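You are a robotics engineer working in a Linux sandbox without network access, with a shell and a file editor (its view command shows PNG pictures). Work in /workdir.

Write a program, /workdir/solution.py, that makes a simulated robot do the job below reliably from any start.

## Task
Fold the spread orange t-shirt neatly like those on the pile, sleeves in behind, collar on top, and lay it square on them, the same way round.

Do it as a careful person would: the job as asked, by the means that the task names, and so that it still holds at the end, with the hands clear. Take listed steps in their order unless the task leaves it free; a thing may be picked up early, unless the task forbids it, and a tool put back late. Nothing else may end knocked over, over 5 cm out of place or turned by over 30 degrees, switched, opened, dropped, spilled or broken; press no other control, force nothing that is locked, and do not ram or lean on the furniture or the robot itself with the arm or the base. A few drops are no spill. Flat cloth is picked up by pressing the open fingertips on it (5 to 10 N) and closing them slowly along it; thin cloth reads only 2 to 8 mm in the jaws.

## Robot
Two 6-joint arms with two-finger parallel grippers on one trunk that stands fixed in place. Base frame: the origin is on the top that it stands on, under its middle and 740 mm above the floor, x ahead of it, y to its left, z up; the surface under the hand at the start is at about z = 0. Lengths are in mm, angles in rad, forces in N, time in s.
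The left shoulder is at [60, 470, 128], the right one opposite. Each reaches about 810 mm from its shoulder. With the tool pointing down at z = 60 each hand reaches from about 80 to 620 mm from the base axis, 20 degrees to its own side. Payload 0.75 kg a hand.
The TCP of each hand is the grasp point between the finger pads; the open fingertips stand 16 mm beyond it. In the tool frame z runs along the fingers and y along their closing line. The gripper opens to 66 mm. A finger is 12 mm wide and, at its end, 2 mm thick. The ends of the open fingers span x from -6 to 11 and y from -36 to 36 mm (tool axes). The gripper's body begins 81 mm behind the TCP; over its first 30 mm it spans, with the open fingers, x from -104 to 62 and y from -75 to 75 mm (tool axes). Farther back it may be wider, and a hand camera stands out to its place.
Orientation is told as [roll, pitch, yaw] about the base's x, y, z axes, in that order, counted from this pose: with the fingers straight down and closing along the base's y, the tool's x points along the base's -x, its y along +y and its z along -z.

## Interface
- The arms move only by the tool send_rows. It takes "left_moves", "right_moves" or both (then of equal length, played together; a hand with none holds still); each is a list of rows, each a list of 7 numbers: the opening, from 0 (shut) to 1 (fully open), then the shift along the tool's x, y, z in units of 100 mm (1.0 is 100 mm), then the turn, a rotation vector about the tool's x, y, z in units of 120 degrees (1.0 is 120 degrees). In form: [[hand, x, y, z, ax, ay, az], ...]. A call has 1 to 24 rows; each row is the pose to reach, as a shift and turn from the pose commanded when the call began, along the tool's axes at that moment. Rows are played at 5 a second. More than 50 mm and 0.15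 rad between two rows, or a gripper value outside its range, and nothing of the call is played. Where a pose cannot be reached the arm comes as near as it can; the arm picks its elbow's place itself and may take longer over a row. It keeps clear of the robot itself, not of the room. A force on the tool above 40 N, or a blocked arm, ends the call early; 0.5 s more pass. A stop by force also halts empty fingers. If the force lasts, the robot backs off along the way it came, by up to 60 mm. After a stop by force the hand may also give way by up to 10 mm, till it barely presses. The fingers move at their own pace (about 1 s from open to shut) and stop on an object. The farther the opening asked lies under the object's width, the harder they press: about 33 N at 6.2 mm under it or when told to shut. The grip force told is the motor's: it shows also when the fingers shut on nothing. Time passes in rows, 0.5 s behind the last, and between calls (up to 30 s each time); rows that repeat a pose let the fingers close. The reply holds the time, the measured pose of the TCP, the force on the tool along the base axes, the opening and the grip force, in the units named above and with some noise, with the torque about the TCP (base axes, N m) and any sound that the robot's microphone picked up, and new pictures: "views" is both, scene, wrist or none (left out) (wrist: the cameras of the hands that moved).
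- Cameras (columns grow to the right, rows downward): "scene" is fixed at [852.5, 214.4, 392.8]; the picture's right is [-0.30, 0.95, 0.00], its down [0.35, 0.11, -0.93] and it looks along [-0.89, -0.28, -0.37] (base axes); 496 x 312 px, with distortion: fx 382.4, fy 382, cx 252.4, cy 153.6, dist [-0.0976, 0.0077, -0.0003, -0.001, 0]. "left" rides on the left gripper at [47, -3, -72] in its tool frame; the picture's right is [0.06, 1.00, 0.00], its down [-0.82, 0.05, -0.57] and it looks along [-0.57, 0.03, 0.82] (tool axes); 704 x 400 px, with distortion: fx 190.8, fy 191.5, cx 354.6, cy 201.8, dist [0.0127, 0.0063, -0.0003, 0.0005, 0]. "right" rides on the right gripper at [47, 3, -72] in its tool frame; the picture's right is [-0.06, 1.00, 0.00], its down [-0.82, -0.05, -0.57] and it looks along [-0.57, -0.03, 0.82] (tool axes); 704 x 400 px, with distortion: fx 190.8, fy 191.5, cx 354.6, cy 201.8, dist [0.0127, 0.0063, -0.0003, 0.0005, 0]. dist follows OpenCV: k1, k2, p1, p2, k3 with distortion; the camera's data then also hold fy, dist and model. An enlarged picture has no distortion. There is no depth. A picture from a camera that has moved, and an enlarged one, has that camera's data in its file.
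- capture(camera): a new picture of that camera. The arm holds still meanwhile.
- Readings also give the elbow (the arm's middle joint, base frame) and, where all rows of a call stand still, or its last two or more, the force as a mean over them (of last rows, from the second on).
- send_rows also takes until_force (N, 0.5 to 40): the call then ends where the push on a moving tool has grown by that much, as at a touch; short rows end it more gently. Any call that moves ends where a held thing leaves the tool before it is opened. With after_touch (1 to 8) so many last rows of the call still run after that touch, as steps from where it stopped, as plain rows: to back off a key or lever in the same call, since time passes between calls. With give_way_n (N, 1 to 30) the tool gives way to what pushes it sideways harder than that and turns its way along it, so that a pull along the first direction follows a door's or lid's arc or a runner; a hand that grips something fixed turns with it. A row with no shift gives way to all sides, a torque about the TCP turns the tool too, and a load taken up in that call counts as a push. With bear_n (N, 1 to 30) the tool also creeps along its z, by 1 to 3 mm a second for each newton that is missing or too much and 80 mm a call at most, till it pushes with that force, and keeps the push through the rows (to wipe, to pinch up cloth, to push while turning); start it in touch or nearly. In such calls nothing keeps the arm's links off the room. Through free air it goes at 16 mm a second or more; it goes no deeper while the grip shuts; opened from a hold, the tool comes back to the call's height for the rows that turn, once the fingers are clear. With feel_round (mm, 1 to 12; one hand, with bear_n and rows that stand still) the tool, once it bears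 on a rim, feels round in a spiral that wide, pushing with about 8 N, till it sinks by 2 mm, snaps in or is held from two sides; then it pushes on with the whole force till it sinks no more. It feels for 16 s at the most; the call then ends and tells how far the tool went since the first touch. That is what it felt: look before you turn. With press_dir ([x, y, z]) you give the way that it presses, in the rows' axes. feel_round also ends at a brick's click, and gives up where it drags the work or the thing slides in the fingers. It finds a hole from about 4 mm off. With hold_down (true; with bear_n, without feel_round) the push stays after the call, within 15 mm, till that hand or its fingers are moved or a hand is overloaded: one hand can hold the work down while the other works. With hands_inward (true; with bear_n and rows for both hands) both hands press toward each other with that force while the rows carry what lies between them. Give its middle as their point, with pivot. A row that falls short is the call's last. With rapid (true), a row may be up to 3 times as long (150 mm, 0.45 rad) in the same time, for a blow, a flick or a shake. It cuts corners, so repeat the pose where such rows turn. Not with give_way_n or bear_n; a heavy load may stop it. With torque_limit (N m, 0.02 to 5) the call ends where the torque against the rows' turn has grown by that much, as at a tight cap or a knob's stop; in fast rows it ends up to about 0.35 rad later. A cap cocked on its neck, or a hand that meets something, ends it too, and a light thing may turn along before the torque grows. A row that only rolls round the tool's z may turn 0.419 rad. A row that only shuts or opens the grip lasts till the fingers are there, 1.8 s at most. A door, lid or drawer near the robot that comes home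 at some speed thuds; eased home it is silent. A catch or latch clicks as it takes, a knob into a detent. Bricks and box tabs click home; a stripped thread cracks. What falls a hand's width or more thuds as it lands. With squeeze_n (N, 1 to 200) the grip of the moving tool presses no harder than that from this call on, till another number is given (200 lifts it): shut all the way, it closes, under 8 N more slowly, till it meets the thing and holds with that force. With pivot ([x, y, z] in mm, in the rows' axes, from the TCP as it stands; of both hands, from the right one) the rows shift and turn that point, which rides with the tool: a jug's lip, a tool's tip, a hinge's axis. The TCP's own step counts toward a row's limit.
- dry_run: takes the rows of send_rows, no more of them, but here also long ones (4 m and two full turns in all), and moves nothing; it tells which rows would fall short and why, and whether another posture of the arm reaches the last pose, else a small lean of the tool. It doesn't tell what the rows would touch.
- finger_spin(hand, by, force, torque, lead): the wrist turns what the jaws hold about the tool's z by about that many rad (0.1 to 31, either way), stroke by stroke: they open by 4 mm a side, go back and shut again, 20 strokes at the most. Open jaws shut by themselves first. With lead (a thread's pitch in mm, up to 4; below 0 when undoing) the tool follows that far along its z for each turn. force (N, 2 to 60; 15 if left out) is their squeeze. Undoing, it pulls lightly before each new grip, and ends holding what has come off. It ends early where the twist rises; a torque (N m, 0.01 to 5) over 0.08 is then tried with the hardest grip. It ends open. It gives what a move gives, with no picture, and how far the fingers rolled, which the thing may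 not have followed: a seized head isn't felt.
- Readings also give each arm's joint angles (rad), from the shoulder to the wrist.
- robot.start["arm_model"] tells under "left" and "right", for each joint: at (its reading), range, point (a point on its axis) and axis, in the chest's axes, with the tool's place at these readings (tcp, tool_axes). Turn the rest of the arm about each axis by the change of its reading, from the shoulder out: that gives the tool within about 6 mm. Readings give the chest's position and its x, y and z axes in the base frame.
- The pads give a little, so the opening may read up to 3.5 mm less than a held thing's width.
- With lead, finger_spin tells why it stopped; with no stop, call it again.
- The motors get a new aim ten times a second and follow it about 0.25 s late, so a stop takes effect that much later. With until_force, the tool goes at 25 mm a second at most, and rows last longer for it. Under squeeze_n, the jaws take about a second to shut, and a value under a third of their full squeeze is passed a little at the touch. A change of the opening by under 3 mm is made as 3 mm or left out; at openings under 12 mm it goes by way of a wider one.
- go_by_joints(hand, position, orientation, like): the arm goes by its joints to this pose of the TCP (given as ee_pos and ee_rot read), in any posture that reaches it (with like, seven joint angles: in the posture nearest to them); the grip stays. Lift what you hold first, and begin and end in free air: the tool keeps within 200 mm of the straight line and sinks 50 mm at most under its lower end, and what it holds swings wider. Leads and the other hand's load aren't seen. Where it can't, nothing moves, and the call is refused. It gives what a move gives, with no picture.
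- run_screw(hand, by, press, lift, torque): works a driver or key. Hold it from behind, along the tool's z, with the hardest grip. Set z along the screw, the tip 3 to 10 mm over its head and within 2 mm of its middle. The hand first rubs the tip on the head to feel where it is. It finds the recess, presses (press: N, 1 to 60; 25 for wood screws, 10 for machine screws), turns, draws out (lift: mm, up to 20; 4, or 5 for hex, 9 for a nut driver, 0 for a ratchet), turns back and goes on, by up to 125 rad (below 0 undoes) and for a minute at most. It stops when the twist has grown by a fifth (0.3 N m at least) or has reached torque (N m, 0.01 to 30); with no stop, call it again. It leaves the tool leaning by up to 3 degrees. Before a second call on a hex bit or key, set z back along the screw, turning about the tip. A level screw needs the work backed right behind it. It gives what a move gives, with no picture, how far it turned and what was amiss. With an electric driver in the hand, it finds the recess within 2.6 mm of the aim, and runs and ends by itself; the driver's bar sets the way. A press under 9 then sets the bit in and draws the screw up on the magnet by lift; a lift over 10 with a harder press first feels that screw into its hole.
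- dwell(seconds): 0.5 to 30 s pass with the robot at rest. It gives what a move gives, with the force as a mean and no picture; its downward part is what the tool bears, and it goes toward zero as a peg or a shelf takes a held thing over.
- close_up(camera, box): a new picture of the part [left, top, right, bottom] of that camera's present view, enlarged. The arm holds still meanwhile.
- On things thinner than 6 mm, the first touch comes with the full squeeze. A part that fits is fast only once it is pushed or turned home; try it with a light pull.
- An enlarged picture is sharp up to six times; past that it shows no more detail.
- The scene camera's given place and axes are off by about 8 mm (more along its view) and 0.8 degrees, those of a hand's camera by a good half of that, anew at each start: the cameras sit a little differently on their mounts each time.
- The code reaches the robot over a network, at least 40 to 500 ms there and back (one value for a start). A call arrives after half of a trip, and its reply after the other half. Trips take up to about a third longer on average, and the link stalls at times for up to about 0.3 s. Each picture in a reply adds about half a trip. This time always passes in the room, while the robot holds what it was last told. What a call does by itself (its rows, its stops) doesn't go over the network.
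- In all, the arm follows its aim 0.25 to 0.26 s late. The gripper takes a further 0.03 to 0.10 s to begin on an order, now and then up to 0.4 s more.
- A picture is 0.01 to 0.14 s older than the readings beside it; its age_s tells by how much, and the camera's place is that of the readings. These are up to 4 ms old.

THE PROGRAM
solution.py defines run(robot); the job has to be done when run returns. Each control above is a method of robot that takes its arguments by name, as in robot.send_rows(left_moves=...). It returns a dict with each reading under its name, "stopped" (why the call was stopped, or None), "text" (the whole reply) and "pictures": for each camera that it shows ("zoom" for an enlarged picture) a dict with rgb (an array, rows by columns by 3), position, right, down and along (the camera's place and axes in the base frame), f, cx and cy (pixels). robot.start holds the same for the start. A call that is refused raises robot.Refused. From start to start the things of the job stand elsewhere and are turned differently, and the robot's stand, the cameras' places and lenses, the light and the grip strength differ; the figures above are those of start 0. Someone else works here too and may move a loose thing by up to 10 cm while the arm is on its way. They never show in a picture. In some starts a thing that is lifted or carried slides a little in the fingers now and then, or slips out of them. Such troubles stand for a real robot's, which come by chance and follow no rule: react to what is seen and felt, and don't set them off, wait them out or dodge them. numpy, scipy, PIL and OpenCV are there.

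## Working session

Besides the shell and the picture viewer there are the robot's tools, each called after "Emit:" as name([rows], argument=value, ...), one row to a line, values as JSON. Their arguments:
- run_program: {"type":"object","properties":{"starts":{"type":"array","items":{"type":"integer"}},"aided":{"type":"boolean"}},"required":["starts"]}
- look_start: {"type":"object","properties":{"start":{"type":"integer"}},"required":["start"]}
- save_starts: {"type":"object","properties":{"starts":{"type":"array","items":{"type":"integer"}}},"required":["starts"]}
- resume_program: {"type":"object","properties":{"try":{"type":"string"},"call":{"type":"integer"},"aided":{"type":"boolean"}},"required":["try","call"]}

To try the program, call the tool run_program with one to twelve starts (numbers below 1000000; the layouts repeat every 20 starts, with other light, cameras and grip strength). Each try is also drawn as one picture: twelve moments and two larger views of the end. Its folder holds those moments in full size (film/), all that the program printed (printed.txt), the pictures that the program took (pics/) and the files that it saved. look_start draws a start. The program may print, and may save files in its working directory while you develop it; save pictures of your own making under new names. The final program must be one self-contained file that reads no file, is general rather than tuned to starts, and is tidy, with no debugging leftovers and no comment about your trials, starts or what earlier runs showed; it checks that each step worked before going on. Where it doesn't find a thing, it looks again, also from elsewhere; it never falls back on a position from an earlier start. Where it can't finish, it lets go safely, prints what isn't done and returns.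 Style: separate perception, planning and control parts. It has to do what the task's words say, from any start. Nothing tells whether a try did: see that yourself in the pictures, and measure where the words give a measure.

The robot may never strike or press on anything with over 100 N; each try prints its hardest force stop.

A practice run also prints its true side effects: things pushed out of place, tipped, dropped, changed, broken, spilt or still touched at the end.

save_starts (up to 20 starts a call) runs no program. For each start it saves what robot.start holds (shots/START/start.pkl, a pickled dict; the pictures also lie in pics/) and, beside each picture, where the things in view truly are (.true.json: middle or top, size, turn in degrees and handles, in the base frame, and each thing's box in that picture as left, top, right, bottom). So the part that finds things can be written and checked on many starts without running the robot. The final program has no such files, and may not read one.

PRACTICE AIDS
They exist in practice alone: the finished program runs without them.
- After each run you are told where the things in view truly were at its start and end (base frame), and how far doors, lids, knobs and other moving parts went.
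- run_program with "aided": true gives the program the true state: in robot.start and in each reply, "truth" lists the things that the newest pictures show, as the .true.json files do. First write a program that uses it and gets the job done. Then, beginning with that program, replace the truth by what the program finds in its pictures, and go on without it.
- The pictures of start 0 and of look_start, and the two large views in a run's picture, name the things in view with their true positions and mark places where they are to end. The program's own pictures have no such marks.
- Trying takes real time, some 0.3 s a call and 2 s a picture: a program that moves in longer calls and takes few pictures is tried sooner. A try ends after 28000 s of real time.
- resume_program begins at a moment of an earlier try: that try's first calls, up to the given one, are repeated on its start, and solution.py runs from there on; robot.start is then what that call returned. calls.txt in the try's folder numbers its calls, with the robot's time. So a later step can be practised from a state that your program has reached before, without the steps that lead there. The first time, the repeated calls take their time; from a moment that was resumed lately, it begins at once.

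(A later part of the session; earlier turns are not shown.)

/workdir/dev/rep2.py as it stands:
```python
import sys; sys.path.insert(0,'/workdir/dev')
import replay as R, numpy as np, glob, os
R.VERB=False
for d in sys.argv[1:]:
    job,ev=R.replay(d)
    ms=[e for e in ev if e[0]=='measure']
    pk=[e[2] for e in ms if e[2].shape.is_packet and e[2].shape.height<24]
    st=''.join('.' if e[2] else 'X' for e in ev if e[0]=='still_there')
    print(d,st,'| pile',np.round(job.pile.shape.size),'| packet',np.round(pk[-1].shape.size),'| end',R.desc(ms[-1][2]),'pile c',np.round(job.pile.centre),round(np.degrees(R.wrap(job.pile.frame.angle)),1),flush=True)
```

```bash
cd /workdir/dev; ls ../runs | grep -E '^08[78]_' | OMP_NUM_THREADS=1 xargs -P 2 -n 1 python3 rep2.py 2>&1 | tee /tmp/rep_final.txt
```

```text
087_start170535 ....... | pile [208. 182.] | packet [215. 187.] | end c [ 437.6 -290.2] a 3.9 WLH [200.4 212.1  52.3] misfit 10.0 pile c [ 436. -291.] 2.7
087_start105166 ....... | pile [216. 181.] | packet [211. 188.] | end c [ 433.7 -342.4] a 3.5 WLH [199.3 211.1  51.6] misfit 16.7 pile c [ 432. -349.] 1.4
087_start216349 ....... | pile [217. 182.] | packet [207. 187.] | end c [ 443.8 -289. ] a 3.0 WLH [192.  218.4  51.7] misfit 15.1 pile c [ 440. -293.] 2.0
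087_start281716 ....... | pile [217. 181.] | packet [214. 188.] | end c [ 440.8 -296.9] a 2.8 WLH [193.  211.2  55. ] misfit 14.8 pile c [ 439. -299.] 1.4
087_start392897 ....... | pile [215. 179.] | packet [199. 183.] | end c [ 438.4 -291. ] a 1.5 WLH [190.  217.6  54.8] misfit 16.5 pile c [ 435. -295.] 2.3
087_start482089 ....... | pile [217. 179.] | packet [216. 187.] | end c [ 445.8 -298.6] a 1.0 WLH [199.4 220.2  52.8] misfit 11.1 pile c [ 442. -295.] 1.6
087_start504078 ....... | pile [216. 180.] | packet [210. 194.] | end c [ 433.3 -292.8] a 6.0 WLH [197.7 210.   54.6] misfit 19.1 pile c [ 435. -296.] 2.2
087_start615259 ....... | pile [216. 179.] | packet [208. 183.] | end c [ 440.8 -297. ] a 3.9 WLH [192.3 209.2  54.6] misfit 14.2 pile c [ 441. -299.] 1.4
087_start837623 ....... | pile [219. 180.] | packet [207. 183.] | end c [ 433.4 -299.3] a 3.0 WLH [195.9 210.5  53.4] misfit 15.9 pile c [ 435. -297.] 1.9
087_start726441 ....... | pile [219. 180.] | packet [211. 182.] | end c [ 441.3 -289.6] a 2.4 WLH [196.9 213.3  55.5] misfit 15.8 pile c [ 439. -291.] 2.8
087_start948805 ....... | pile [215. 181.] | packet [213. 188.] | end c [ 433.  -292.6] a 3.3 WLH [194.6 210.6  55.1] misfit 15.5 pile c [ 431. -297.] 1.7
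087_start94980 ....... | pile [217. 179.] | packet [216. 189.] | end c [ 443.2 -344.5] a 1.6 WLH [189.6 209.9  58.3] misfit 12.5 pile c [ 445. -347.] 1.6
088_start115793 ....... | pile [213. 181.] | packet [213. 186.] | end c [ 436.4 -299.2] a 5.5 WLH [192.2 209.   54.2] misfit 14.4 pile c [ 438. -299.] 1.7
088_start226974 ....... | pile [212. 182.] | packet [210. 184.] | end c [ 438.9 -295.3] a 1.4 WLH [194.2 210.3  54.8] misfit 13.4 pile c [ 433. -300.] 1.5
088_start327522 ....... | pile [216. 179.] | packet [210. 187.] | end c [ 438.5 -300.7] a 4.0 WLH [191.3 209.8  56.2] misfit 17.0 pile c [ 438. -299.] 1.8
088_start338140 ....... | pile [217. 179.] | packet [217. 183.] | end c [ 447.1 -344.8] a 1.8 WLH [189.4 211.2  53.8] misfit 15.7 pile c [ 445. -346.] 2.0
088_start449326 ....... | pile [217. 180.] | packet [213. 185.] | end c [ 432.1 -347.1] a 4.1 WLH [194.7 213.5  55. ] misfit 13.9 pile c [ 432. -349.] 1.0
088_start438704 ......X | pile [216. 180.] | packet [216. 190.] | end c [ 435.1 -291.1] a 6.8 WLH [203.6 204.5  55.1] misfit 26.7 pile c [ 438. -294.] 1.5
088_start549887 ....... | pile [213. 179.] | packet [209. 188.] | end c [ 436.1 -298.1] a 3.9 WLH [191.9 207.3  56.3] misfit 20.1 pile c [ 436. -296.] 1.7
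088_start560515 ....... | pile [215. 181.] | packet [212. 184.] | end c [ 444.5 -288.3] a 4.8 WLH [197.2 213.9  53.4] misfit 13.3 pile c [ 441. -291.] 2.7
088_start661068 ....... | pile [214. 177.] | packet [213. 186.] | end c [ 432.8 -303.9] a 5.3 WLH [187.3 206.8  57. ] misfit 18.1 pile c [ 435. -303.] 1.7
088_start772250 ......X | pile [217. 178.] | packet [213. 178.] | end c [ 441.2 -295.4] a 1.3 WLH [188.2 214.9  56.6] misfit 13.1 pile c [ 440. -297.] 1.8
088_start883431 ......X | pile [215. 178.] | packet [210. 184.] | end c [ 427.9 -299.4] a 3.8 WLH [186.7 209.8  56.1] misfit 13.8 pile c [ 429. -298.] 1.7
088_start994612 ....... | pile [208. 182.] | packet [214. 190.] | end c [ 435.3 -293.5] a 2.4 WLH [199.7 201.3  51.9] misfit 19.1 pile c [ 435. -295.] 2.4
```

```bash
cd /workdir; grep -nE "open\(|imwrite|imread|pickle|truth|\.save|np\.load|start [0-9]|TODO|debug" solution.py; grep -n "print(" solution.py; grep -nE "^(import|from) " solution.py; cmp solution.py runs/088_start115793/solution.py && echo "same as last run"
```

```text
1116:            print(f"Stopped: {trouble}. Not done: {', '.join(name for _, name in STEPS[done:])}.")
1118:    print("The shirt lies folded on the pile.")
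9:from collections import namedtuple
10:from contextlib import suppress
11:from itertools import repeat
13:import cv2
14:import numpy as np
15:from scipy.ndimage import map_coordinates
16:from scipy.optimize import least_squares
17:from scipy.spatial.distance import cdist
18:from scipy.spatial.transform import Rotation
same as last run
```

```bash
cd /workdir; grep -n "misfit\|still_there" solution.py; sed -n 1,60p dev/replay.py; tail -22 runs/088_start438704/calls.txt; ls runs/088_start438704/pics | tail -12; ls runs/088_start438704/film
```

```text
220:    def misfit(self):
469:def still_there(views, garments, cell=4.0):
922:        misfits = []
933:                misfits.append(seen.misfit())
934:                if misfits[-1] == min(misfits):
936:                if misfits[-1] < MOST_MISFIT or len(misfits) > 1:
940:        if self.shirt.misfit() > MOST_MISFIT:
958:        if not still_there(self.hands.look(above, opening), before):
"""replay a finished try's pictures through dev/main.py"""
import sys; sys.path.insert(0,'/workdir/dev')
from off import *
class End(Exception): pass
class Rep:
    class Refused(Exception): pass
    def __init__(s,d):
        s.d='/workdir/runs/'+d; n=int(d.split('start')[1]); f=f'/workdir/shots/{n}/start.pkl'
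        s.start=st=pickle.load(open(f if os.path.exists(f) else '/workdir/shots/0/start.pkl','rb')); s.s=dict(st); s.mount={}
        for h in SIDE:
            A=Rotation.from_euler('xyz',st[h+'_ee_rot']).as_matrix()@FINGERS_DOWN; t=st[h+'_ee_pos']+16*A[:,2]; p=st['pictures'][h]
            s.mount[h]=(A.T@(p['position']-t),A.T@AX(p))
        s.nums=sorted({os.path.basename(f)[:3] for f in glob.glob(s.d+'/pics/*.png')})[1:]; s.n=0
    def send_rows(s,**k):
        s.s=dict(s.s,stopped=None,text='',pictures={}); s.n+=1
        if 'views' in k:
            if not s.nums: raise End
            s.cur=s.nums.pop(0)
        for h in SIDE:
            if h+'_moves' not in k: continue
            r=np.array(k[h+'_moves'][-1]); s.s[h+'_finger_gap']=r[0]*66 if r[0]>0 else 6
            if 'views' in k:
                p=pic(f'{s.d}/pics/{s.cur}_{h}.png'); A=AX(p)@s.mount[h][1].T; t=p['position']-A@s.mount[h][0]; s.s['pictures'][h]=p; p['name']=s.cur+'_'+h
            else: t,A=s.job.arms[h].forward(s.job.hands.joints[h])
            s.s[h+'_ee_pos']=t-16*A[:,2]; s.s[h+'_ee_rot']=Rotation.from_matrix(A@FINGERS_DOWN).as_euler('xyz')
        return s.s
_i=View.__init__
def init(v,arm,reading,picture,shut): _i(v,arm,reading,picture,shut); v.rgb=picture['rgb']; v.name=picture.get('name',''); v.src=(reading,picture,shut)
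View.__init__=init
EV=[]
def desc(g): return f"c {np.round(g.centre,1)} a {np.degrees(wrap(g.frame.angle)):.1f} WLH {np.round(g.shape[2:],1)} misfit {g.misfit():.1f}"
def wrapf(name,show):
    f=getattr(main,name)
    def g(*a,**k):
        r=f(*a,**k); EV.append((name,a,r))
        if VERB: print(name,[v.name for v in a[0]][-2:],show(r))
        return r
    setattr(main,name,g)
VERB=True
wrapf('measure',desc); wrapf('still_there',str)
def replay(d):
    EV.clear(); R=Rep(d); R.job=job=Job(R)
    try:
        for step,name in STEPS:
            if VERB: print('==',name,R.n)
            step(job)
    except (Trouble,End,FileNotFoundError) as e: print('STOP',repr(e))
    return job,list(EV)
if __name__=='__main__':
    for d in sys.argv[1:]:
        job,ev=replay(d); pickle.dump(ev,open(f'/tmp/ev_{d}.pkl','wb'))
69 194.8 s send_rows
70 198.5 s send_rows
71 202.0 s send_rows
72 203.3 s send_rows
73 204.3 s send_rows
74 205.3 s send_rows
75 206.6 s send_rows
76 207.6 s send_rows
77 208.6 s send_rows
78 209.9 s send_rows
79 210.9 s send_rows
80 212.5 s send_rows
81 213.9 s send_rows
82 214.9 s send_rows
83 215.8 s send_rows
84 217.2 s send_rows
85 218.2 s send_rows
86 219.1 s send_rows
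87 220.5 s send_rows
88 221.4 s send_rows
89 224.0 s send_rows
90 227.7 s send_rows
094_left.json
094_left.png
094_right.json
094_right.png
095_right.json
095_right.png
116_left.json
116_left.png
116_right.json
116_right.png
117_right.json
117_right.png
00_0s.png
01_18s.png
02_34s.png
03_58s.png
04_77s.png
05_90s.png
06_110s.png
07_123s.png
08_149s.png
09_182s.png
10_203s.png
11_228s.png
```

```bash
cd /workdir; sed -n 760,1118p solution.py
```

```text
    def _command_for(self, hand, pose):
        arm = self.arms[hand]
        joints = arm.inverse(pose) - arm.errors[:6]
        self.lag[hand] = np.clip(self.lag[hand] + (joints - self.joints[hand]) / 2,
                                 -self.FRICTION_LAG, self.FRICTION_LAG)
        self.joints[hand] = joints
        return arm.forward(joints + self.lag[hand])

    def follow(self, paths, openings=repeat(None), press=None, pictures=False):
        """Go through equally long lists of poses, with an opening for each step if given."""
        rows, last = [], self.command
        for opening, *poses in zip(openings, *paths.values()):
            before = dict(self.joints)
            step = {hand: self._command_for(hand, pose) for hand, pose in zip(paths, poses)}
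            if opening is not None:
                self.opening.update(dict.fromkeys(paths, opening))
            swing = max(np.abs(wrap(self.joints[hand] - before[hand])).max() for hand in paths)
            count = max(1 + int(swing / self.JOINT_STEP), *(last[hand].rows_to(step[hand], 47) for hand in paths))
            rows += [{hand: (last[hand].toward(step[hand], (i + 1) / count), self.opening[hand]) for hand in paths}
                     for i in range(count)]
            last = step
        for first in range(0, len(rows), 24):
            options = {"views": "wrist"} if pictures and first + 24 >= len(rows) else {}
            if press:
                down = np.mean([-self.command[hand].axes[2] for hand in paths], axis=0)
                options.update(bear_n=press, press_dir=down.tolist())
            self._send(rows[first:first + 24], options)
        for hand in paths:
            if not press:
                self._track_command(hand)
            self.has_pressed[hand] = bool(press)

    def _send(self, rows, options):
        for hand in rows[0]:
            begin = self.command[hand]
            options[hand + "_moves"] = [
                np.r_[np.clip(opening / FULL_OPENING, 0, 1),
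                      (begin.axes.T @ (pose.tip - TCP_TO_TIP * pose.axes[:, 2] - begin.tip) + TCP_TO_TIP * UP) / 100,
                      turn_between(begin.axes, pose.axes) / np.radians(120)].tolist()
                for pose, opening in (row[hand] for row in rows)]
        self.reply = self.robot.send_rows(**options)
        if self.reply["stopped"] or "out of reach" in self.reply["text"]:
            for hand in rows[0]:
                self._restart_from_reading(hand)
            raise CutShort(f"a move was cut short ({self.reply['stopped'] or 'out of reach'})")
        self.command.update({hand: pose for hand, (pose, _) in rows[-1].items()})

    def _restart_from_reading(self, hand):
        self.command[hand] = self.reading(hand)
        self.joints[hand] = self.arms[hand].inverse(self.command[hand])

    def _track_command(self, hand):
        """Rows count from the robot's own command, which drifts, and sinks when it presses."""
        seen, meant = self.reading(hand), self.arms[hand].forward(self.joints[hand])
        trust = np.array([0.25, 0.25, 1.0 if self.has_pressed[hand] else 0.25])
        tip, axes = self.command[hand]
        self.command[hand] = Pose(tip + trust * (seen.tip - meant.tip),
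                                  axes @ turn_by(0.25 * turn_between(meant.axes, seen.axes)))

    def move(self, goals, opening=None, step=38, pictures=False):
        starts = {hand: self.pose(hand) for hand in goals}
        count = max(starts[hand].rows_to(goals[hand], step) for hand in goals)
        shares = [(k + 1) / count for k in range(count)] + [1] * pictures
        self.follow({hand: [starts[hand].toward(goals[hand], s) for s in shares] for hand in goals},
                    repeat(opening), pictures=pictures)

    def look(self, goals, opening=3.0):
        self.move(goals, opening, pictures=True)
        for hand in goals:
            if self.reply[hand + "_joint angles"][5] < 0 and goals[hand].tip[2] > self.CLEAR:
                self._turn_wrist_back(hand)
                self.move(goals, pictures=True)
        return [View(self.arms[hand], self.reading(hand), self.reply["pictures"][hand], self.gap(hand) < 10)
                for hand in goals]

    def _turn_wrist_back(self, hand):
        """Leave the wrist's mirrored posture, for which the arm's errors are not known."""
        like = wrap(np.array(self.reply[hand + "_joint angles"]) * [1, 1, 1, 1, 1, -1, 1]
                    + [0, 0, 0, 0, np.pi, 0, np.pi])
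        tip, axes = self.command[hand]
        self.reply = self.robot.go_by_joints(
            hand=hand, position=(tip - TCP_TO_TIP * axes[:, 2]).tolist(),
            orientation=Rotation.from_matrix(axes @ FINGERS_DOWN).as_euler("xyz").tolist(), like=like.tolist())
        if self.reply["stopped"]:
            self._restart_from_reading(hand)
            raise CutShort(f"a wrist did not turn back ({self.reply['stopped']})")

    def rise(self, which, by=60.0):
        self.move({hand: self.pose(hand).shifted(by * UP) for hand in which})

    def let_go(self):
        """Open the hands that are low over the table and lift them clear."""
        low = [hand for hand in SIDE if self.pose(hand).tip[2] < self.CLEAR]
        if low:
            self.follow({hand: [self.pose(hand)] * 4 for hand in low}, repeat(45))
            self.rise(low, 70)


class Job:
    """The steps of the job, each of them checked by a new look."""

    def __init__(self, robot):
        self.hands = Hands(robot)
        self.arms = self.hands.arms
        self.shirt = self.pile = None

    @property
    def pile_hand(self):
        return "left" if self.pile.centre[1] > 0 else "right"

    def on_cloth(self, pose):
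        """The pose raised by the shirt's thickness under a fingertip."""
        return pose.shifted(min(0.3 * self.shirt.shape.height, 5.0) * UP)

    # ---- looking

    def survey(self):
        """Find the spread shirt and use it to calibrate the arms and their cameras."""
        guess = spread_shape(HALF_SHIRT)
        for target in ([350, 60], [330, 150], [330, -60]):
            views = self.hands.look(overview(self.arms, np.array(target, float)))
            frame, score = search(views, guess)
            if score < 0.3:
                continue
            for poses in survey_poses(self.arms, frame.world(guess.middle)):
                views += self.hands.look(poses)
            frame, _ = search(views, guess)
            shape, frame, agreement = calibrate(views, list(self.arms.values()), frame)
            if np.sort(agreement)[1] > 0.6:
                self.shirt = Garment(shape, frame, contour_of(views, shape, frame))
                return
        raise Trouble("the spread shirt was not found")

    def find_pile(self):
        half, _, width, length, _ = self.shirt.shape
        guess = Shape(half, (-1, 1), 0.55 * width, length / 2, 35.0)
        views = []
        for x, y in ((430, 320), (250, 250), (450, 430)):
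            views += self.hands.look({hand: view_pose(self.arms[hand], (x, y * side), 0.0, 450, 0.2)
                                      for hand, side in SIDE.items()})
            frame, score = search(views, guess, other=self.shirt)
            if score > 0.6:
                self.pile = Garment(guess, frame, guess.outline())
                self.pile = measure_either_way(views + self.close_views(self.pile.centre), guess, frame, (20, 5, 1.5))
                return
        raise Trouble("the pile was not found")

    def close_views(self, target):
        return [self.hands.look(poses)[0] for poses in pile_poses(self.arms, self.pile_hand, target)]

    def look_at_pile(self):
        for _ in attempts("the pile was lost from sight"):
            views, before = self.close_views(self.pile.centre), self.pile
            frame, score = search(views, before.shape, before.frame, self.shirt)
            self.pile = measure(views, before.shape, frame, (0, 0, 0))
            if score > 0.6 and np.linalg.norm(self.pile.centre - before.centre) < 25:
                return

    def look_at_shirt(self, *expected):
        """Measure the shirt as that pair of shape and frame which fits it best; twice if it looks odd."""
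        expected = expected or [self.shirt[:2]]
        shape, frame = expected[0]
        misfits = []
        for attempt in attempts("the shirt was lost from sight"):
            aim = frame.world(shape.middle)
            if shape.is_packet:
                views = self.close_views(aim + [10 * attempt, 0])
            else:
                views = self.hands.look(overview(self.arms, aim, 0.15 * attempt))
            shape, frame, score = max(((shape, *search(views, shape, frame, self.pile)) for shape, frame in expected),
                                      key=lambda found: found[2])
            if score > 0.25 and np.linalg.norm(frame.world(shape.middle) - aim) < 50:
                seen = measure(views, shape, frame, (15, 15, 0) if shape.folded else (0, 0, 0))
                misfits.append(seen.misfit())
                if misfits[-1] == min(misfits):
                    self.shirt = tell_from_pile(seen, shape, self.pile) if shape.is_packet else seen
                if misfits[-1] < MOST_MISFIT or len(misfits) > 1:
                    return

    def check_outline(self, failure):
        if self.shirt.misfit() > MOST_MISFIT:
            raise Trouble(failure)

    def check_size(self):
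        if np.abs(self.shirt.shape.size - self.pile.shape.size).max() > TOLERANCE + SIZE_ERROR:
            raise Trouble("the folded shirt differs in size from those on the pile")

    def check_on_pile(self):
        if not self.shirt.lies_at(self.pile.centre, self.pile.frame.angle, TOLERANCE, 0.17):
            raise Trouble("the folded shirt does not lie square on the pile")
        self.check_outline("the folded shirt has come open on the pile")

    # ---- handling

    def come_down(self, poses, opening):
        """Set the open fingertips on the shirt, unless something has been moved meanwhile."""
        above = {hand: pose.shifted(HOVER * UP) for hand, pose in poses.items()}
        before = self.shirt, self.pile
        if not still_there(self.hands.look(above, opening), before):
            self.look_at_shirt()
            self.look_at_pile()
            if not all(now.lies_at(was.centre, was.frame.angle, 8, 0.05)
                       for now, was in zip((self.shirt, self.pile), before)):
                return False
            self.hands.move(above, opening)
        self.hands.move({hand: self.on_cloth(pose) for hand, pose in poses.items()}, step=18)
        return True

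    def slide(self, slide, centre, angle):
        """Press on the shirt, slide it toward this place and angle, and see where it got to."""
        paths, frame = plan_slide(self.arms, self.shirt, slide, centre, angle)
        if self.come_down({hand: path[0] for hand, path in paths.items()}, slide.opening):
            with suppress(CutShort):
                self.hands.follow({hand: [self.on_cloth(pose) for pose in path[:1] * 3 + path]
                                   for hand, path in paths.items()}, press=slide.force)
            self.hands.rise(paths)
        self.look_at_shirt((self.shirt.shape, frame), (self.shirt.shape, self.shirt.frame))

    def line_up(self, slide, centre, angle, plan):
        """Slide the shirt until it lies near this place and angle with plan(shirt) in reach; return that."""
        for _ in attempts("the shirt does not slide into place", 5):
            if self.shirt.lies_at(centre, angle, slide.within, slide.within_angle):
                with suppress(OutOfReach):
                    return plan(self.shirt)
            self.slide(slide, centre, angle)
            self.check_outline("the shirt has rucked up")

    def pinch(self, carries, pinch):
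        """Press on the cloth and shut the fingers along it; tell whether every hand has it."""
        if not self.come_down({hand: carry.touch for hand, carry in carries.items()}, pinch.opening):
            return False
        shares = np.r_[np.zeros(5), np.linspace(0, 1, 7), 1]
        self.hands.follow({hand: [self.on_cloth(carry.touch.toward(carry.shut, share)) for share in shares]
                           for hand, carry in carries.items()}, pinch.opening * (1 - shares), press=pinch.force)
        if all(self.hands.gap(hand) > pinch.least_gap for hand in carries):
            return True
        self.hands.let_go()
        return False

    def advance(self, paths, end, enough):
        """Go on along the paths, once more after a stop; tell whether enough hands brought the cloth."""
        for _ in range(2):
            try:
                self.hands.follow({hand: path[self.hands.place_on(paths):end] for hand, path in paths.items()})
                return enough(map(self.hands.holds, paths))
            except CutShort:
                if not enough(map(self.hands.holds, paths)):
                    break
        return False

    def lay_down(self, carries, pinch):
        """Take the pinched cloth to the end of its path and let go; tell whether it got there.

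        A corner that slips falls back before the top of the arc and forward after it,
        and the other hand goes the same way.
        """
        paths = {hand: carry.path for hand, carry in carries.items()}
        lifted, top = 5, 8
        if self.advance(paths, lifted, all) and self.advance(paths, top, all) and self.advance(paths, None, any):
            self.hands.follow({hand: carry.path[-1:] * 5 + carry.leave for hand, carry in carries.items()},
                              repeat(pinch.release))
            return True
        if any(map(self.hands.holds, paths)):
            self.hands.follow({hand: carry.path[self.hands.place_on(paths)::-1] + [carry.touch.shifted(10 * UP)]
                               for hand, carry in carries.items()})
        self.hands.let_go()
        return False

    def carry(self, carries, pinch, outcome):
        """Pick the cloth up, lay it down, and look whether it has taken this shape and frame."""
        if carries and self.pinch(carries, pinch) and self.lay_down(carries, pinch):
            self.look_at_shirt(outcome, self.shirt[:2])
        else:
            self.look_at_shirt(self.shirt[:2], outcome)

    # ---- steps

    def fold_side(self, side):
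        width = self.pile.shape.width
        folded = self.shirt.shape.side_in(side, width)
        for _ in attempts("a side does not stay folded in"):
            carries = self.line_up(SPREAD_SLIDE, across_place(self.shirt, self.pile), ACROSS,
                                   lambda shirt: plan_side_fold(self.arms, shirt, side, width))
            self.carry(carries, SIDE_FOLD.pinch, (folded, self.shirt.frame))
            if side in self.shirt.shape.folded and not side_grips(self.shirt, side, width):
                break
        self.check_outline("a side is folded askew")

    def fold_sides(self):
        for side in (-1, 1):
            self.fold_side(side)

    def fold_in_half(self):
        for _ in attempts("the shirt does not stay folded in half"):
            carries = self.line_up(STRIP_SLIDE, LENGTHWISE_AT, LENGTHWISE,
                                   lambda shirt: plan_half_fold(self.arms, shirt, self.pile))
            strip, frame, _ = self.shirt
            turned = Frame(frame.world((strip.top + strip.length, 0)), frame.angle + np.pi)
            self.carry(carries, HALF_FOLD.pinch, (strip.halved(), turned))
            if self.shirt.shape.is_packet:
                break
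        self.check_outline("the halves lie askew")
        self.check_size()

    def bring_alongside(self, pinch):
        for _ in attempts("the pile does not stay in its place"):
            pile = self.pile
            self.line_up(PACKET_SLIDES[self.pile_hand], alongside(self.shirt, pile), pile.frame.angle,
                         lambda shirt: plan_draw(self.arms, self.pile_hand, shirt, self.pile, pinch))
            self.look_at_pile()
            if self.pile.lies_at(pile.centre, pile.frame.angle, 15, 0.1):
                break
        self.check_size()

    def lay_on_pile(self):
        self.look_at_pile()
        packet = self.shirt.shape
        stacked = packet._replace(height=packet.height + self.pile.shape.height)
        tries = attempts("the folded shirt does not get onto the pile", 5)
        while (short := (self.shirt.centre - self.pile.centre) @ open_side(self.pile)) > TOLERANCE:
            # A shallow pinch leaves the packet smoothest, a deeper one is surer to take all layers.
            pinch = PACKET_PINCH._replace(opening=min(PACKET_PINCH.opening + 7 * next(tries), FULL_OPENING))
            if short > 0.75 * packet.width:
                self.shirt = self.shirt._replace(shape=packet)
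                self.bring_alongside(pinch)
            carries = plan_draw(self.arms, self.pile_hand, self.shirt, self.pile, pinch)
            self.carry(carries, pinch, (stacked, self.pile.frame))
        self.check_on_pile()

    def pat_flat(self):
        hand = self.pile_hand
        for pose in plan_pats(self.arms, hand, self.pile):
            self.hands.move({hand: pose.shifted(HOVER * UP)}, opening=45)
            with suppress(CutShort):
                self.hands.move({hand: pose}, step=18)
            self.hands.rise([hand])
        self.look_at_shirt()
        self.check_on_pile()


STEPS = [(Job.survey, "finding the shirt"),
         (Job.find_pile, "finding the pile"),
         (Job.fold_sides, "folding the sides and sleeves in"),
         (Job.fold_in_half, "folding the collar half on top"),
         (Job.lay_on_pile, "laying it square on the pile"),
         (Job.pat_flat, "patting it flat")]


def run(robot):
    job = Job(robot)
    for done, (step, _) in enumerate(STEPS):
        try:
            step(job)
        except (Trouble, robot.Refused) as trouble:
            with suppress(Trouble, robot.Refused):
                job.hands.let_go()
            print(f"Stopped: {trouble}. Not done: {', '.join(name for _, name in STEPS[done:])}.")
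            return
    print("The shirt lies folded on the pile.")
```

View /workdir/runs/088_start438704/film.png

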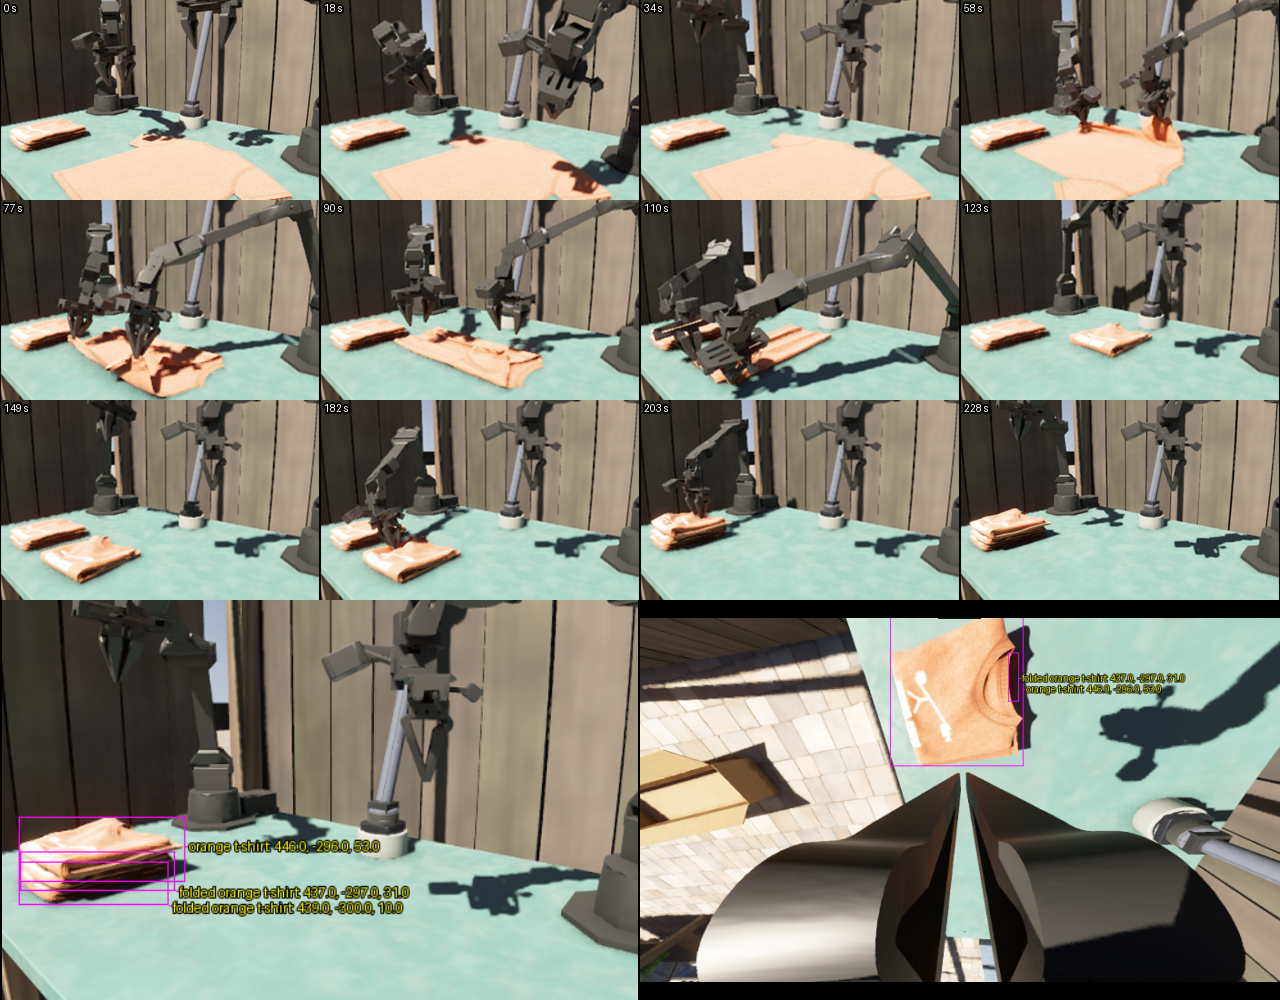

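```bash
cd /workdir; sed -n 20,60p solution.py; sed -n 150,500p solution.py
```

```text
SIDE = {"left": 1, "right": -1}
UP = np.array([0.0, 0.0, 1.0])
FINGERS_DOWN = np.diag([-1.0, 1.0, -1.0])
TCP_TO_TIP = 16.0
FULL_OPENING = 66.0
TOLERANCE = 25.0     # how far the packet's size and place may differ from the pile's
SIZE_ERROR = 10.0    # how far a size taken from pictures may be off
MOST_MISFIT = 45.0   # cloth that strays farther from its fitted shape has been spoilt


class Trouble(Exception):
    """A step did not work out."""


class OutOfReach(Trouble):
    """No posture of the arms can carry out a plan."""


class CutShort(Trouble):
    """A move ended before its last row."""


def attempts(failure, count=4):
    """Count the tries at a step, and give up when they are spent."""
    yield from range(count)
    raise Trouble(failure)


# ======================================================================== geometry

def turn_by(vector):
    return cv2.Rodrigues(np.asarray(vector, float))[0]


def turn_between(a, b):
    """Rotation vector, in the axes a, that turns them into the axes b."""
    return Rotation.from_matrix(a.T @ b).as_rotvec()


def wrap(angle):
    return (angle + np.pi) % (2 * np.pi) - np.pi

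# ====================================================================== perception

# Proportions of half a t-shirt: neck, collar, shoulder, sleeve, armpit and hem.
HALF_SHIRT = np.array([(0, 0), (-4, 29), (-16, 54), (-4, 68), (31, 154), (96, 264),
                       (190, 204), (173, 167), (436, 166), (436, 0)], float)
# Half of what the fingers hide from a hand camera, in tangents of the viewing angle.
SHUT_FINGERS = np.array([(0.18, -0.3), (0.65, -0.04), (1.1, 0.04), (1.3, 1.2)])
OPEN_FINGERS = np.array([(0.14, 0.8), (0.14, -0.33), (0.5, -0.33), (2, -0.2), (2, 1.2)])
ORANGE = np.array([1.0, -0.75, -0.25], np.float32)
PALE = 0.6  # the kind of a nearly white pixel, which may be sunlit cloth or glare
MAP_CORNER, MAP_SIZE = np.array([-60.0, -600.0]), np.array([800.0, 1200.0])


class Shape(namedtuple("Shape", "half folded width length height")):
    """A shirt with the sides in `folded` (-1, 1) turned in to `width`, cut to `length`."""

    @property
    def top(self):
        return self.half[:, 0].min()

    @property
    def middle(self):
        return np.array([self.top + self.length / 2, 0])

    @property
    def size(self):
        return np.array([self.length, self.width])

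    @property
    def is_packet(self):
        return self.length < 0.7 * np.ptp(self.half[:, 0])

    def side_in(self, side, width):
        return self._replace(folded=self.folded + (side,), width=width, height=self.height + 3)

    def halved(self):
        """Folded in half, the hem fills out the slope of the shoulders."""
        half = self.half.copy()
        half[:6, 0] = np.minimum(half[:6, 0], self.top + 11)
        return self._replace(half=half, length=self.length / 2 - 7, height=2.7 * self.height)

    def outline(self):
        end, edge = self.top + self.length, self.width / 2
        shoulder = np.interp(edge, self.half[3:6, 1], self.half[3:6, 0])
        spread = np.vstack([self.half[:-2], (end, self.half[-2, 1])])
        folded = np.vstack([self.half[:4], (shoulder, edge), (end - 8, edge), (end, edge - 16)])
        first, second = (folded if side in self.folded else spread for side in (1, -1))
        return np.vstack([first, second[:0:-1] * [1, -1]])


class Garment(namedtuple("Garment", "shape frame contour")):
    """A shirt or a pile as seen: the fitted shape, its place and the real contour in it."""

    @property
    def centre(self):
        return self.frame.world(self.shape.middle)

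    @property
    def border(self):
        return self.frame.world(self.contour)

    def lies_at(self, centre, angle, within, within_angle):
        return np.linalg.norm(self.centre - centre) < within and abs(wrap(angle - self.frame.angle)) < within_angle

    def side_at(self, u, side):
        """How far the cloth reaches to one side at this distance from the neck."""
        away = np.abs(self.contour[:, 0] - u)
        return np.max(side * self.contour[away < away.min() + 8, 1])

    def misfit(self):
        """How far the contour strays from the fitted shape."""
        return np.percentile(np.abs(outline_distance(self.contour, self.shape.outline())), 98)


def pixel_kinds(rgb):
    """Sort the pixels into orange cloth (1), perhaps cloth (PALE), table (-1) and unknown (0)."""
    _, green, blue = rgb.transpose(2, 0, 1)
    orange = rgb @ ORANGE
    warmth = orange / (rgb.max(axis=2) + 12)
    # The cloth tints deep shadows, and all colours pale as they get brighter.
    least = np.interp(green, [25, 45, 100, 200, 230, 255], [0.4, 0.26, 0.22, 0.1, 0.06, 0.01])
    table = warmth < np.interp(green, [170, 255], [-0.03, -0.003])
    # Glare takes on the camera's colour cast, which shows in the table's usual warmth.
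    usual = np.median(np.append(warmth[(warmth < 0) & (green > 60) & (green < 245)], -0.12))
    glare = (green > 100) & (green < 250) & (green - blue < 25) & (warmth < usual + 0.15)
    table |= glare & (warmth < np.minimum(usual + 0.08, least - 0.013))
    cloth = (warmth > least) & ~glare
    return np.select([table, cloth & (orange > 9), cloth], [-1, 1, PALE]).astype(np.float32)


class View:
    """A hand camera's picture: the kind of each pixel, and the rays to the cloth's edges."""

    def __init__(self, arm, reading, picture, shut):
        self.arm, self.joints = arm, arm.inverse(reading)
        self.mount = Pose(reading.axes.T @ (picture["position"] - reading.tip),
                          reading.axes.T @ np.array([picture[k] for k in ("right", "down", "along")]).T)
        self.focus = np.array([picture["f"], picture.get("fy", picture["f"])])
        self.centre = np.array([picture["cx"], picture["cy"]])
        self.lens = np.array(picture.get("dist", np.zeros(5)), float)

        rgb = cv2.GaussianBlur(np.asarray(picture["rgb"], np.float32), (0, 0), 0.8)
        half = SHUT_FINGERS if shut else OPEN_FINGERS
        fingers = np.vstack([half, half[::-1] * [-1, 1]]) * self.focus + self.centre
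        clear = cv2.fillPoly(np.ones(rgb.shape[:2], np.float32), [fingers.astype(np.int32)], 0)
        self.kind = clear * pixel_kinds(rgb)
        edge, outward = self._edge_pixels(rgb @ ORANGE, rgb[..., 0], clear)
        self.edge_rays = self._rays(np.vstack([edge, edge + outward]))

    def _edge_pixels(self, orange, red, clear):
        """Pixels where the cloth ends, and the way out of it at each."""
        slope = np.dstack([cv2.Sobel(orange, cv2.CV_32F, *axis) for axis in ((1, 0), (0, 1))])
        rows, columns = np.argwhere(cv2.Canny(*cv2.split(np.int16(slope)), 30, 45, L2gradient=True))[::3].T
        pixels, outward = np.c_[columns, rows], -slope[rows, columns]
        outward /= np.linalg.norm(outward, axis=1, keepdims=True)
        steps = np.arange(-4, 4.1, 0.5)
        across = (pixels[:, None] + outward[:, None] * steps[:, None]).T[::-1]
        orange, red, clear, kind = (map_coordinates(layer, across, order=1)
                                    for layer in (orange, red, clear, self.kind))
        inside, outside = orange[:3].mean(axis=0), orange[-3:].mean(axis=0)
        share = np.clip((orange - outside) / np.maximum(inside - outside, 1), 0, 1)
        edge = pixels + outward * (share.sum(axis=0) - len(steps) / 2)[:, None] / 2
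        # A white print outshines the cloth beside it, which the table does not.
        on_table = (kind[-2] < -0.5) & (red[-2] < red[1] + 2)
        on_shadow = (inside > 50) & (outside < 0.33 * inside) & (red[-2] < 0.6 * red[1]) & (clear[-2] > 0.5)
        keep = (kind[1] > 0.5) & (inside > 12) & (on_table | on_shadow)
        return edge[keep], outward[keep]

    def _stretch(self, tangents):
        square = np.minimum((tangents ** 2).sum(axis=-1, keepdims=True), 8)
        return 1 + self.lens[0] * square + self.lens[1] * square ** 2

    def _rays(self, pixels):
        seen = tangents = (pixels - self.centre) / self.focus
        for _ in range(12):
            tangents = seen / self._stretch(tangents)
        return np.c_[tangents, np.ones(len(pixels))]

    def camera(self):
        tool = self.arm.forward(self.joints + self.arm.errors[:6])
        return (tool.tip + tool.axes @ (self.mount.tip + self.arm.errors[6:9]),
                tool.axes @ turn_by(self.arm.errors[9:]) @ self.mount.axes)

    def edges_at(self, z):
        """The cloth's edge points if they lie at height z, and their outward directions."""
        place, axes = self.camera()
        rays = self.edge_rays @ axes.T
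        edge, beyond = np.vsplit(place[:2] + rays[:, :2] * (z - place[2]) / np.minimum(rays[:, 2:], -0.05), 2)
        return edge, (beyond - edge) / (np.linalg.norm(beyond - edge, axis=1, keepdims=True) + 1e-9)

    def map_at(self, z, cell):
        """What the picture shows of the level z, as a map indexed [y, x]."""
        place, axes = self.camera()
        x, y = np.meshgrid(*(np.arange(a, a + b, cell) for a, b in zip(MAP_CORNER, MAP_SIZE)))
        seen = (np.dstack([x, y, np.full_like(x, z)]) - place) @ axes
        tangents = seen[..., :2] / np.maximum(seen[..., 2:], 1)
        pixels = (tangents * self._stretch(tangents) * self.focus + self.centre).astype(np.float32)
        steep = np.hypot(x - place[0], y - place[1]) < 2 * (place[2] - z)
        return cv2.remap(self.kind, pixels, None, cv2.INTER_NEAREST) * steep


def outline_distance(points, outline, outward=None):
    """Distance of points outside (+) or inside (-) an outline, from sides facing their way."""
    sides = np.roll(outline, -1, axis=0) - outline
    lengths = np.linalg.norm(sides, axis=1) + 1e-9
    along = sides / lengths[:, None]
    normals = along[:, ::-1] * [-1, 1]
    across = points @ normals.T - (outline * normals).sum(axis=1)
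    ahead = points @ along.T - (outline * along).sum(axis=1)
    distance = np.hypot(across, ahead - np.clip(ahead, 0, lengths))
    if outward is not None:
        distance = distance + 200 * np.maximum(0.6 - outward @ normals.T, 0)
    nearest = np.arange(len(points)), distance.argmin(axis=1)
    return np.copysign(distance[nearest], across[nearest])


def edge_misses(views, shape, frame):
    """How far each edge ray passes from the garment, taken as a slab of the shape's height."""
    misses = []
    for z in {2.5, shape.height}:
        points, outward = (np.vstack(part) for part in zip(*(view.edges_at(z) for view in views)))
        misses.append(outline_distance(points, frame.world(shape.outline()), outward))
    return np.min(misses, axis=0)


def robust_fit(misses, count, scales):
    """Unknowns, each in units of its expected spread, that bring most misses to zero."""
    unknowns = np.zeros(count)
    for scale in scales:
        def cost(x):
            miss = misses(x)
            return np.r_[miss / np.sqrt(1 + (miss / scale) ** 2) / 2, x]
        unknowns = least_squares(cost, unknowns, max_nfev=12, ftol=1e-4).x
    return unknowns


def search(views, shape, near=None, other=None, cell=5.0):
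    """The frame in which the shape best covers cloth with table round it, and a score up to 1.

    The search may be kept near a frame. Cloth where the other garment lies counts less.
    """
    seen = np.sign(sum(view.map_at(shape.height / 2, cell) for view in views)).astype(np.float32)
    if other:
        seen[fill(other.border, cell) > 0] *= 0.35
    outline = shape.outline() - shape.middle
    radius = int(np.linalg.norm(outline, axis=1).max() / cell) + 8
    rows, columns = np.indices(seen.shape)
    places = MAP_CORNER + cell * np.dstack([columns, rows])
    allowed = np.linalg.norm(places - near.world(shape.middle), axis=2) < 140 if near else 1
    angles = near.angle + np.arange(-0.6, 0.61, 0.1) if near else np.arange(-np.pi, np.pi, 0.1)
    best = (None, -np.inf)
    for angle in angles:
        inside = np.zeros((2 * radius + 1,) * 2, np.float32)
        cv2.fillPoly(inside, [np.rint(Frame((0, 0), angle).world(outline) / cell + radius).astype(np.int32)], 1)
        border = cv2.dilate(inside, disc(30 / cell)) - inside
        pattern = (inside / inside.sum() - border / border.sum()) / 2
        score = cv2.filter2D(seen, -1, pattern, borderType=cv2.BORDER_CONSTANT) * allowed
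        if score.max() > best[1]:
            best = (Frame.placing(shape.middle, places.reshape(-1, 2)[score.argmax()], angle), score.max())
    return best


def calibrate(views, arms, frame):
    """Fit the arms' errors and the spread shirt's outline to many views of it.

    Returns the shape, its frame and the share of each view's nearby edges that agree.
    """
    def apply(x):
        for arm, errors in zip(arms, x[:24].reshape(2, 12)):
            arm.errors = Arm.USUAL_ERRORS + errors * Arm.ERROR_SPREAD
        half = HALF_SHIRT * (1 + 0.04 * x[27:29])
        half[1:-1] += 2 * x[29:].reshape(-1, 2)
        return spread_shape(half), Frame(frame.origin + 40 * x[24:26], frame.angle + 0.15 * x[26])

    found = robust_fit(lambda x: edge_misses(views, *apply(x)), 25 + HALF_SHIRT.size, (35, 15, 6, 2))
    shape, frame = apply(found)
    misses = [np.abs(edge_misses([view], shape, frame)) for view in views]
    return shape, frame, np.array([(np.sum(m < 3) + 1) / (np.sum(m < 40) + 5) for m in misses])


def spread_shape(half):
    return Shape(half, (), 2 * half[-2, 1], np.ptp(half[:, 0]), 2.5)


def measure(views, shape, frame, give):
    """Fit a garment's place, letting its width, length and height give by about so much.

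    Only the edges of its own patch of cloth count. Where shadow or glare leaves no sharp
    edge, the patch's border stands in.
    """
    centre = frame.world(shape.middle)
    border = frame.world(contour_of(views, shape, frame))[::3]
    apart = cdist(np.vstack([view.edges_at(shape.height / 2)[0] for view in views]), border)
    own, blurred = (apart < 30).any(axis=1), border[(apart > 60).all(axis=0)]

    def apply(x):
        width, length, height = np.array(shape[2:]) + x[3:] * give
        sized = shape._replace(width=width, length=length, height=height)
        return sized, Frame.placing(sized.middle, centre + 30 * x[:2], frame.angle + 0.15 * x[2])

    def misses(x):
        sized, placed = apply(x)
        return np.r_[edge_misses(views, sized, placed)[own], outline_distance(blurred, placed.world(sized.outline()))]

    fitted = apply(robust_fit(misses, 6, (25, 10)))
    return Garment(*fitted, contour_of(views, *fitted))


def measure_either_way(views, shape, frame, give):
    """Like measure, but the outline also decides at which end the collar lies."""
    centre = frame.world(shape.middle)
    fits = [measure(views, shape, Frame.placing(shape.middle, centre, frame.angle + turn), give)
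            for turn in (0, np.pi)]
    return min(fits, key=lambda fit: np.minimum(edge_misses(views, fit.shape, fit.frame) ** 2, 100).sum())


def tell_from_pile(seen, packet, pile):
    """A packet partly on the pile shows as one patch with it; place it by its drooping overhang."""
    offset = pile.frame.local(seen.centre)[1]
    overhang = abs(offset) + (seen.shape.width - pile.shape.width) / 2
    if not TOLERANCE < overhang < packet.width:
        return seen
    droop = np.interp(overhang / packet.width, [0, 0.55, 1], [0, pile.shape.height, 0])
    centre = seen.centre + (np.copysign(overhang + droop, offset) - offset) * pile.frame.v
    frame = Frame.placing(packet.middle, centre, seen.frame.angle)
    return Garment(packet, frame, frame.local(seen.border))


def contour_of(views, shape, frame, cell=2.0):
    """The border, in the frame, of the patch of cloth that lies there."""
    maps = np.array([view.map_at(shape.height / 2, cell) for view in views])
    cloth = ((maps.max(axis=0) == 1) & (maps.min(axis=0) >= 0)).astype(np.uint8)
    expected = fill(frame.world(shape.outline()), cell)
    # A white print can look like the table; closing mends the notches that it cuts.
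    mended = cv2.morphologyEx(cloth, cv2.MORPH_CLOSE, disc(14 / cell))
    cloth |= expected & (mended | (maps.min(axis=0) >= 0))
    if not shape.is_packet:
        cloth &= cv2.dilate(fill(frame.world(spread_shape(shape.half).outline()), cell), disc(22 / cell))
    cloth = cv2.morphologyEx(cloth, cv2.MORPH_OPEN, np.ones((3, 3), np.uint8))
    patches = cv2.connectedComponents(cloth, connectivity=4)[1]
    overlap = np.bincount(patches[(expected & cloth) > 0], minlength=1)
    if not overlap.any():
        raise Trouble("no cloth is seen where it should lie")
    border = cv2.findContours((patches == overlap.argmax()).astype(np.uint8),
                              cv2.RETR_EXTERNAL, cv2.CHAIN_APPROX_NONE)[0][0]
    return frame.local(MAP_CORNER + cell * border[:, 0])


def disc(radius):
    return cv2.getStructuringElement(cv2.MORPH_ELLIPSE, (2 * round(radius) + 1,) * 2)


def fill(polygon, cell):
    """A map that is 1 inside the polygon."""
    inside = np.zeros(np.ceil(MAP_SIZE[::-1] / cell).astype(int), np.uint8)
    return cv2.fillPoly(inside, [np.rint((polygon - MAP_CORNER) / cell).astype(np.int32)], 1)


def still_there(views, garments, cell=4.0):
    """Whether close views show cloth just inside the garments' borders and table just outside."""
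    def band(region):
        depth = cell * cv2.distanceTransform(region, cv2.DIST_L2, 3)
        return (depth > 15) & (depth < 32)

    inside = np.max([fill(garment.border, cell) for garment in garments], axis=0)
    wrong = 0
    for view in views:
        place, seen, hidden = view.camera()[0], view.map_at(0, cell), inside.copy()
        for garment in garments:
            enlarged = place[2] / max(place[2] - 2 * garment.shape.height, 20)
            hidden |= fill(place[:2] + (garment.border - place[:2]) * enlarged, cell)
        wrong += np.sum(seen[band(inside)] < 0) + np.sum(seen[band(1 - hidden)] == 1)
    return wrong < 25


# ======================================================================== planning

# Where the shirt has to lie for both hands to reach its sides, and then its two ends.
ACROSS_AT, ACROSS = np.array([320.0, 60.0]), -np.pi / 2
LENGTHWISE_AT, LENGTHWISE = np.array([328.0, 4.0]), np.pi

HOVER = 70.0         # height from which the fingers come down
PILE_GAP = 62.0      # room for a finger between the packet and the pile
ROUNDING = 10.0      # how far a pile's top stands above its rounded outline
OVERLAP = 0.0        # how far past the hem the collar is carried, as it springs back
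DRAW_SLACK = 24.0    # how far a pinched side gives before the packet follows
DRAW_SKEW = 10.0     # how far drawing shifts the packet's upper half on the lower
BALANCE = 11.0       # how far the packet's weight lies from its middle toward the fold
PRESSED = 8.0        # the packet's thickness under a light touch
```

```bash
cd /workdir/dev; python3 replay.py 088_start438704; ls ../runs/088_start438704/pics/*.png | xargs -n1 basename | tr '\n' ' '; ls
```

```text
== finding the shirt 0
== finding the pile 7
measure ['013_right', '014_right'] c [ 447.1 -294. ] a -178.5 WLH [179.3 216.6  32.8] misfit 13.7
measure ['013_right', '014_right'] c [ 437.7 -294.5] a 1.6 WLH [180.  215.6  32.2] misfit 13.2
== folding the sides and sleeves in 10
still_there ['016_left', '016_right'] True
measure ['021_left', '021_right'] c [314.6  49. ] a -85.8 WLH [333.1 451.1   2.5] misfit 5.7
still_there ['022_left', '022_right'] True
measure ['032_left', '032_right'] c [309.1  48.9] a -86.0 WLH [186.9 451.3   5.5] misfit 3.4
still_there ['033_left', '033_right'] True
measure ['043_left', '043_right'] c [311.8  45.5] a -88.0 WLH [187.5 454.1   8.5] misfit 3.5
== folding the collar half on top 31
still_there ['044_left', '044_right'] True
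measure ['051_left', '051_right'] c [337.7  -4.9] a -178.7 WLH [185.8 444.5   8.5] misfit 5.3
still_there ['053_left', '053_right'] True
measure ['062_right', '064_right'] c [222.   -6.7] a 0.7 WLH [191.7 214.4  23. ] misfit 9.7
== laying it square on the pile 46
measure ['065_right', '067_right'] c [ 436.8 -294.2] a 1.7 WLH [180.  215.6  32.2] misfit 12.4
still_there ['068_right'] True
measure ['073_right', '074_right'] c [434.8 -37.6] a 1.9 WLH [189.4 214.4  23. ] misfit 12.2
measure ['076_right', '077_right'] c [ 436.8 -294. ] a 1.8 WLH [180.  215.6  32.2] misfit 12.3
still_there ['078_right'] False
measure ['080_right', '081_right'] c [434.6 -37. ] a 2.5 WLH [190.1 215.6  23. ] misfit 11.7
measure ['082_right', '084_right'] c [ 437.7 -294.1] a 1.5 WLH [180.  215.6  32.2] misfit 12.8
measure ['094_right', '095_right'] c [ 434.6 -292. ] a 5.8 WLH [204.7 201.5  55.1] misfit 28.4
== patting it flat 70
measure ['116_right', '117_right'] c [ 435.1 -291.1] a 6.8 WLH [203.6 204.5  55.1] misfit 26.7
000_left.png 000_right.png 000_scene.png 001_left.png 001_right.png 002_left.png 002_right.png 004_left.png 004_right.png 005_left.png 005_right.png 007_left.png 007_right.png 008_left.png 008_right.png 010_left.png 010_right.png 011_left.png 011_right.png 013_left.png 013_right.png 014_right.png 016_left.png 016_right.png 021_left.png 021_right.png 022_left.png 022_right.png 032_left.png 032_right.png 033_left.png 033_right.png 043_left.png 043_right.png 044_left.png 044_right.png 051_left.png 051_right.png 053_left.png 053_right.png 062_left.png 062_right.png 064_right.png 065_left.png 065_right.png 067_right.png 068_right.png 073_left.png 073_right.png 074_right.png 076_left.png 076_right.png 077_right.png 078_right.png 080_left.png 080_right.png 081_right.png 082_left.png 082_right.png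 084_right.png 094_left.png 094_right.png 095_right.png 116_left.png 116_right.png 117_right.png bias.py
blank.py
build.sh
cal.py
cal2.py
cal3.py
crop.py
ds.py
ds2.py
e10.py
e11.py
e12.py
e2.py
e3.py
e4.py
e5.py
e6.py
e7.py
e8.py
e9.py
ev1.py
ev2.py
ev3.py
fem.py
fin.py
half.py
hook.py
lab.py
lab2.py
last.py
lib0.py
m.py
main.py
main_021.py
main_025.py
main_031.py
main_032.py
main_033.py
main_038.py
main_039.py
main_044.py
main_053.py
main_057.py
main_066.py
main_068.py
main_072.py
main_087.py
mk.py
mkprobe.sh
mock.py
mont.py
off.py
plantest.py
reg.py
reg2.py
reg3.py
rel.sh
rep2.py
replay.py
res.py
scenes_a.png
scenes_b.png
show.sh
show2.sh
skew.py
sum.py
t.py
t1.py
t10.py
t11.py
t12.py
t13.py
t14.py
t15.py
t16.py
t17.py
t18.py
t2.py
t3.py
t30.py
t31.py
t5.py
t6.py
t7.py
t8.py
t9.py
top.py
v.png
v2.png
x1.py
x2.py
x3.py
x4.py
```

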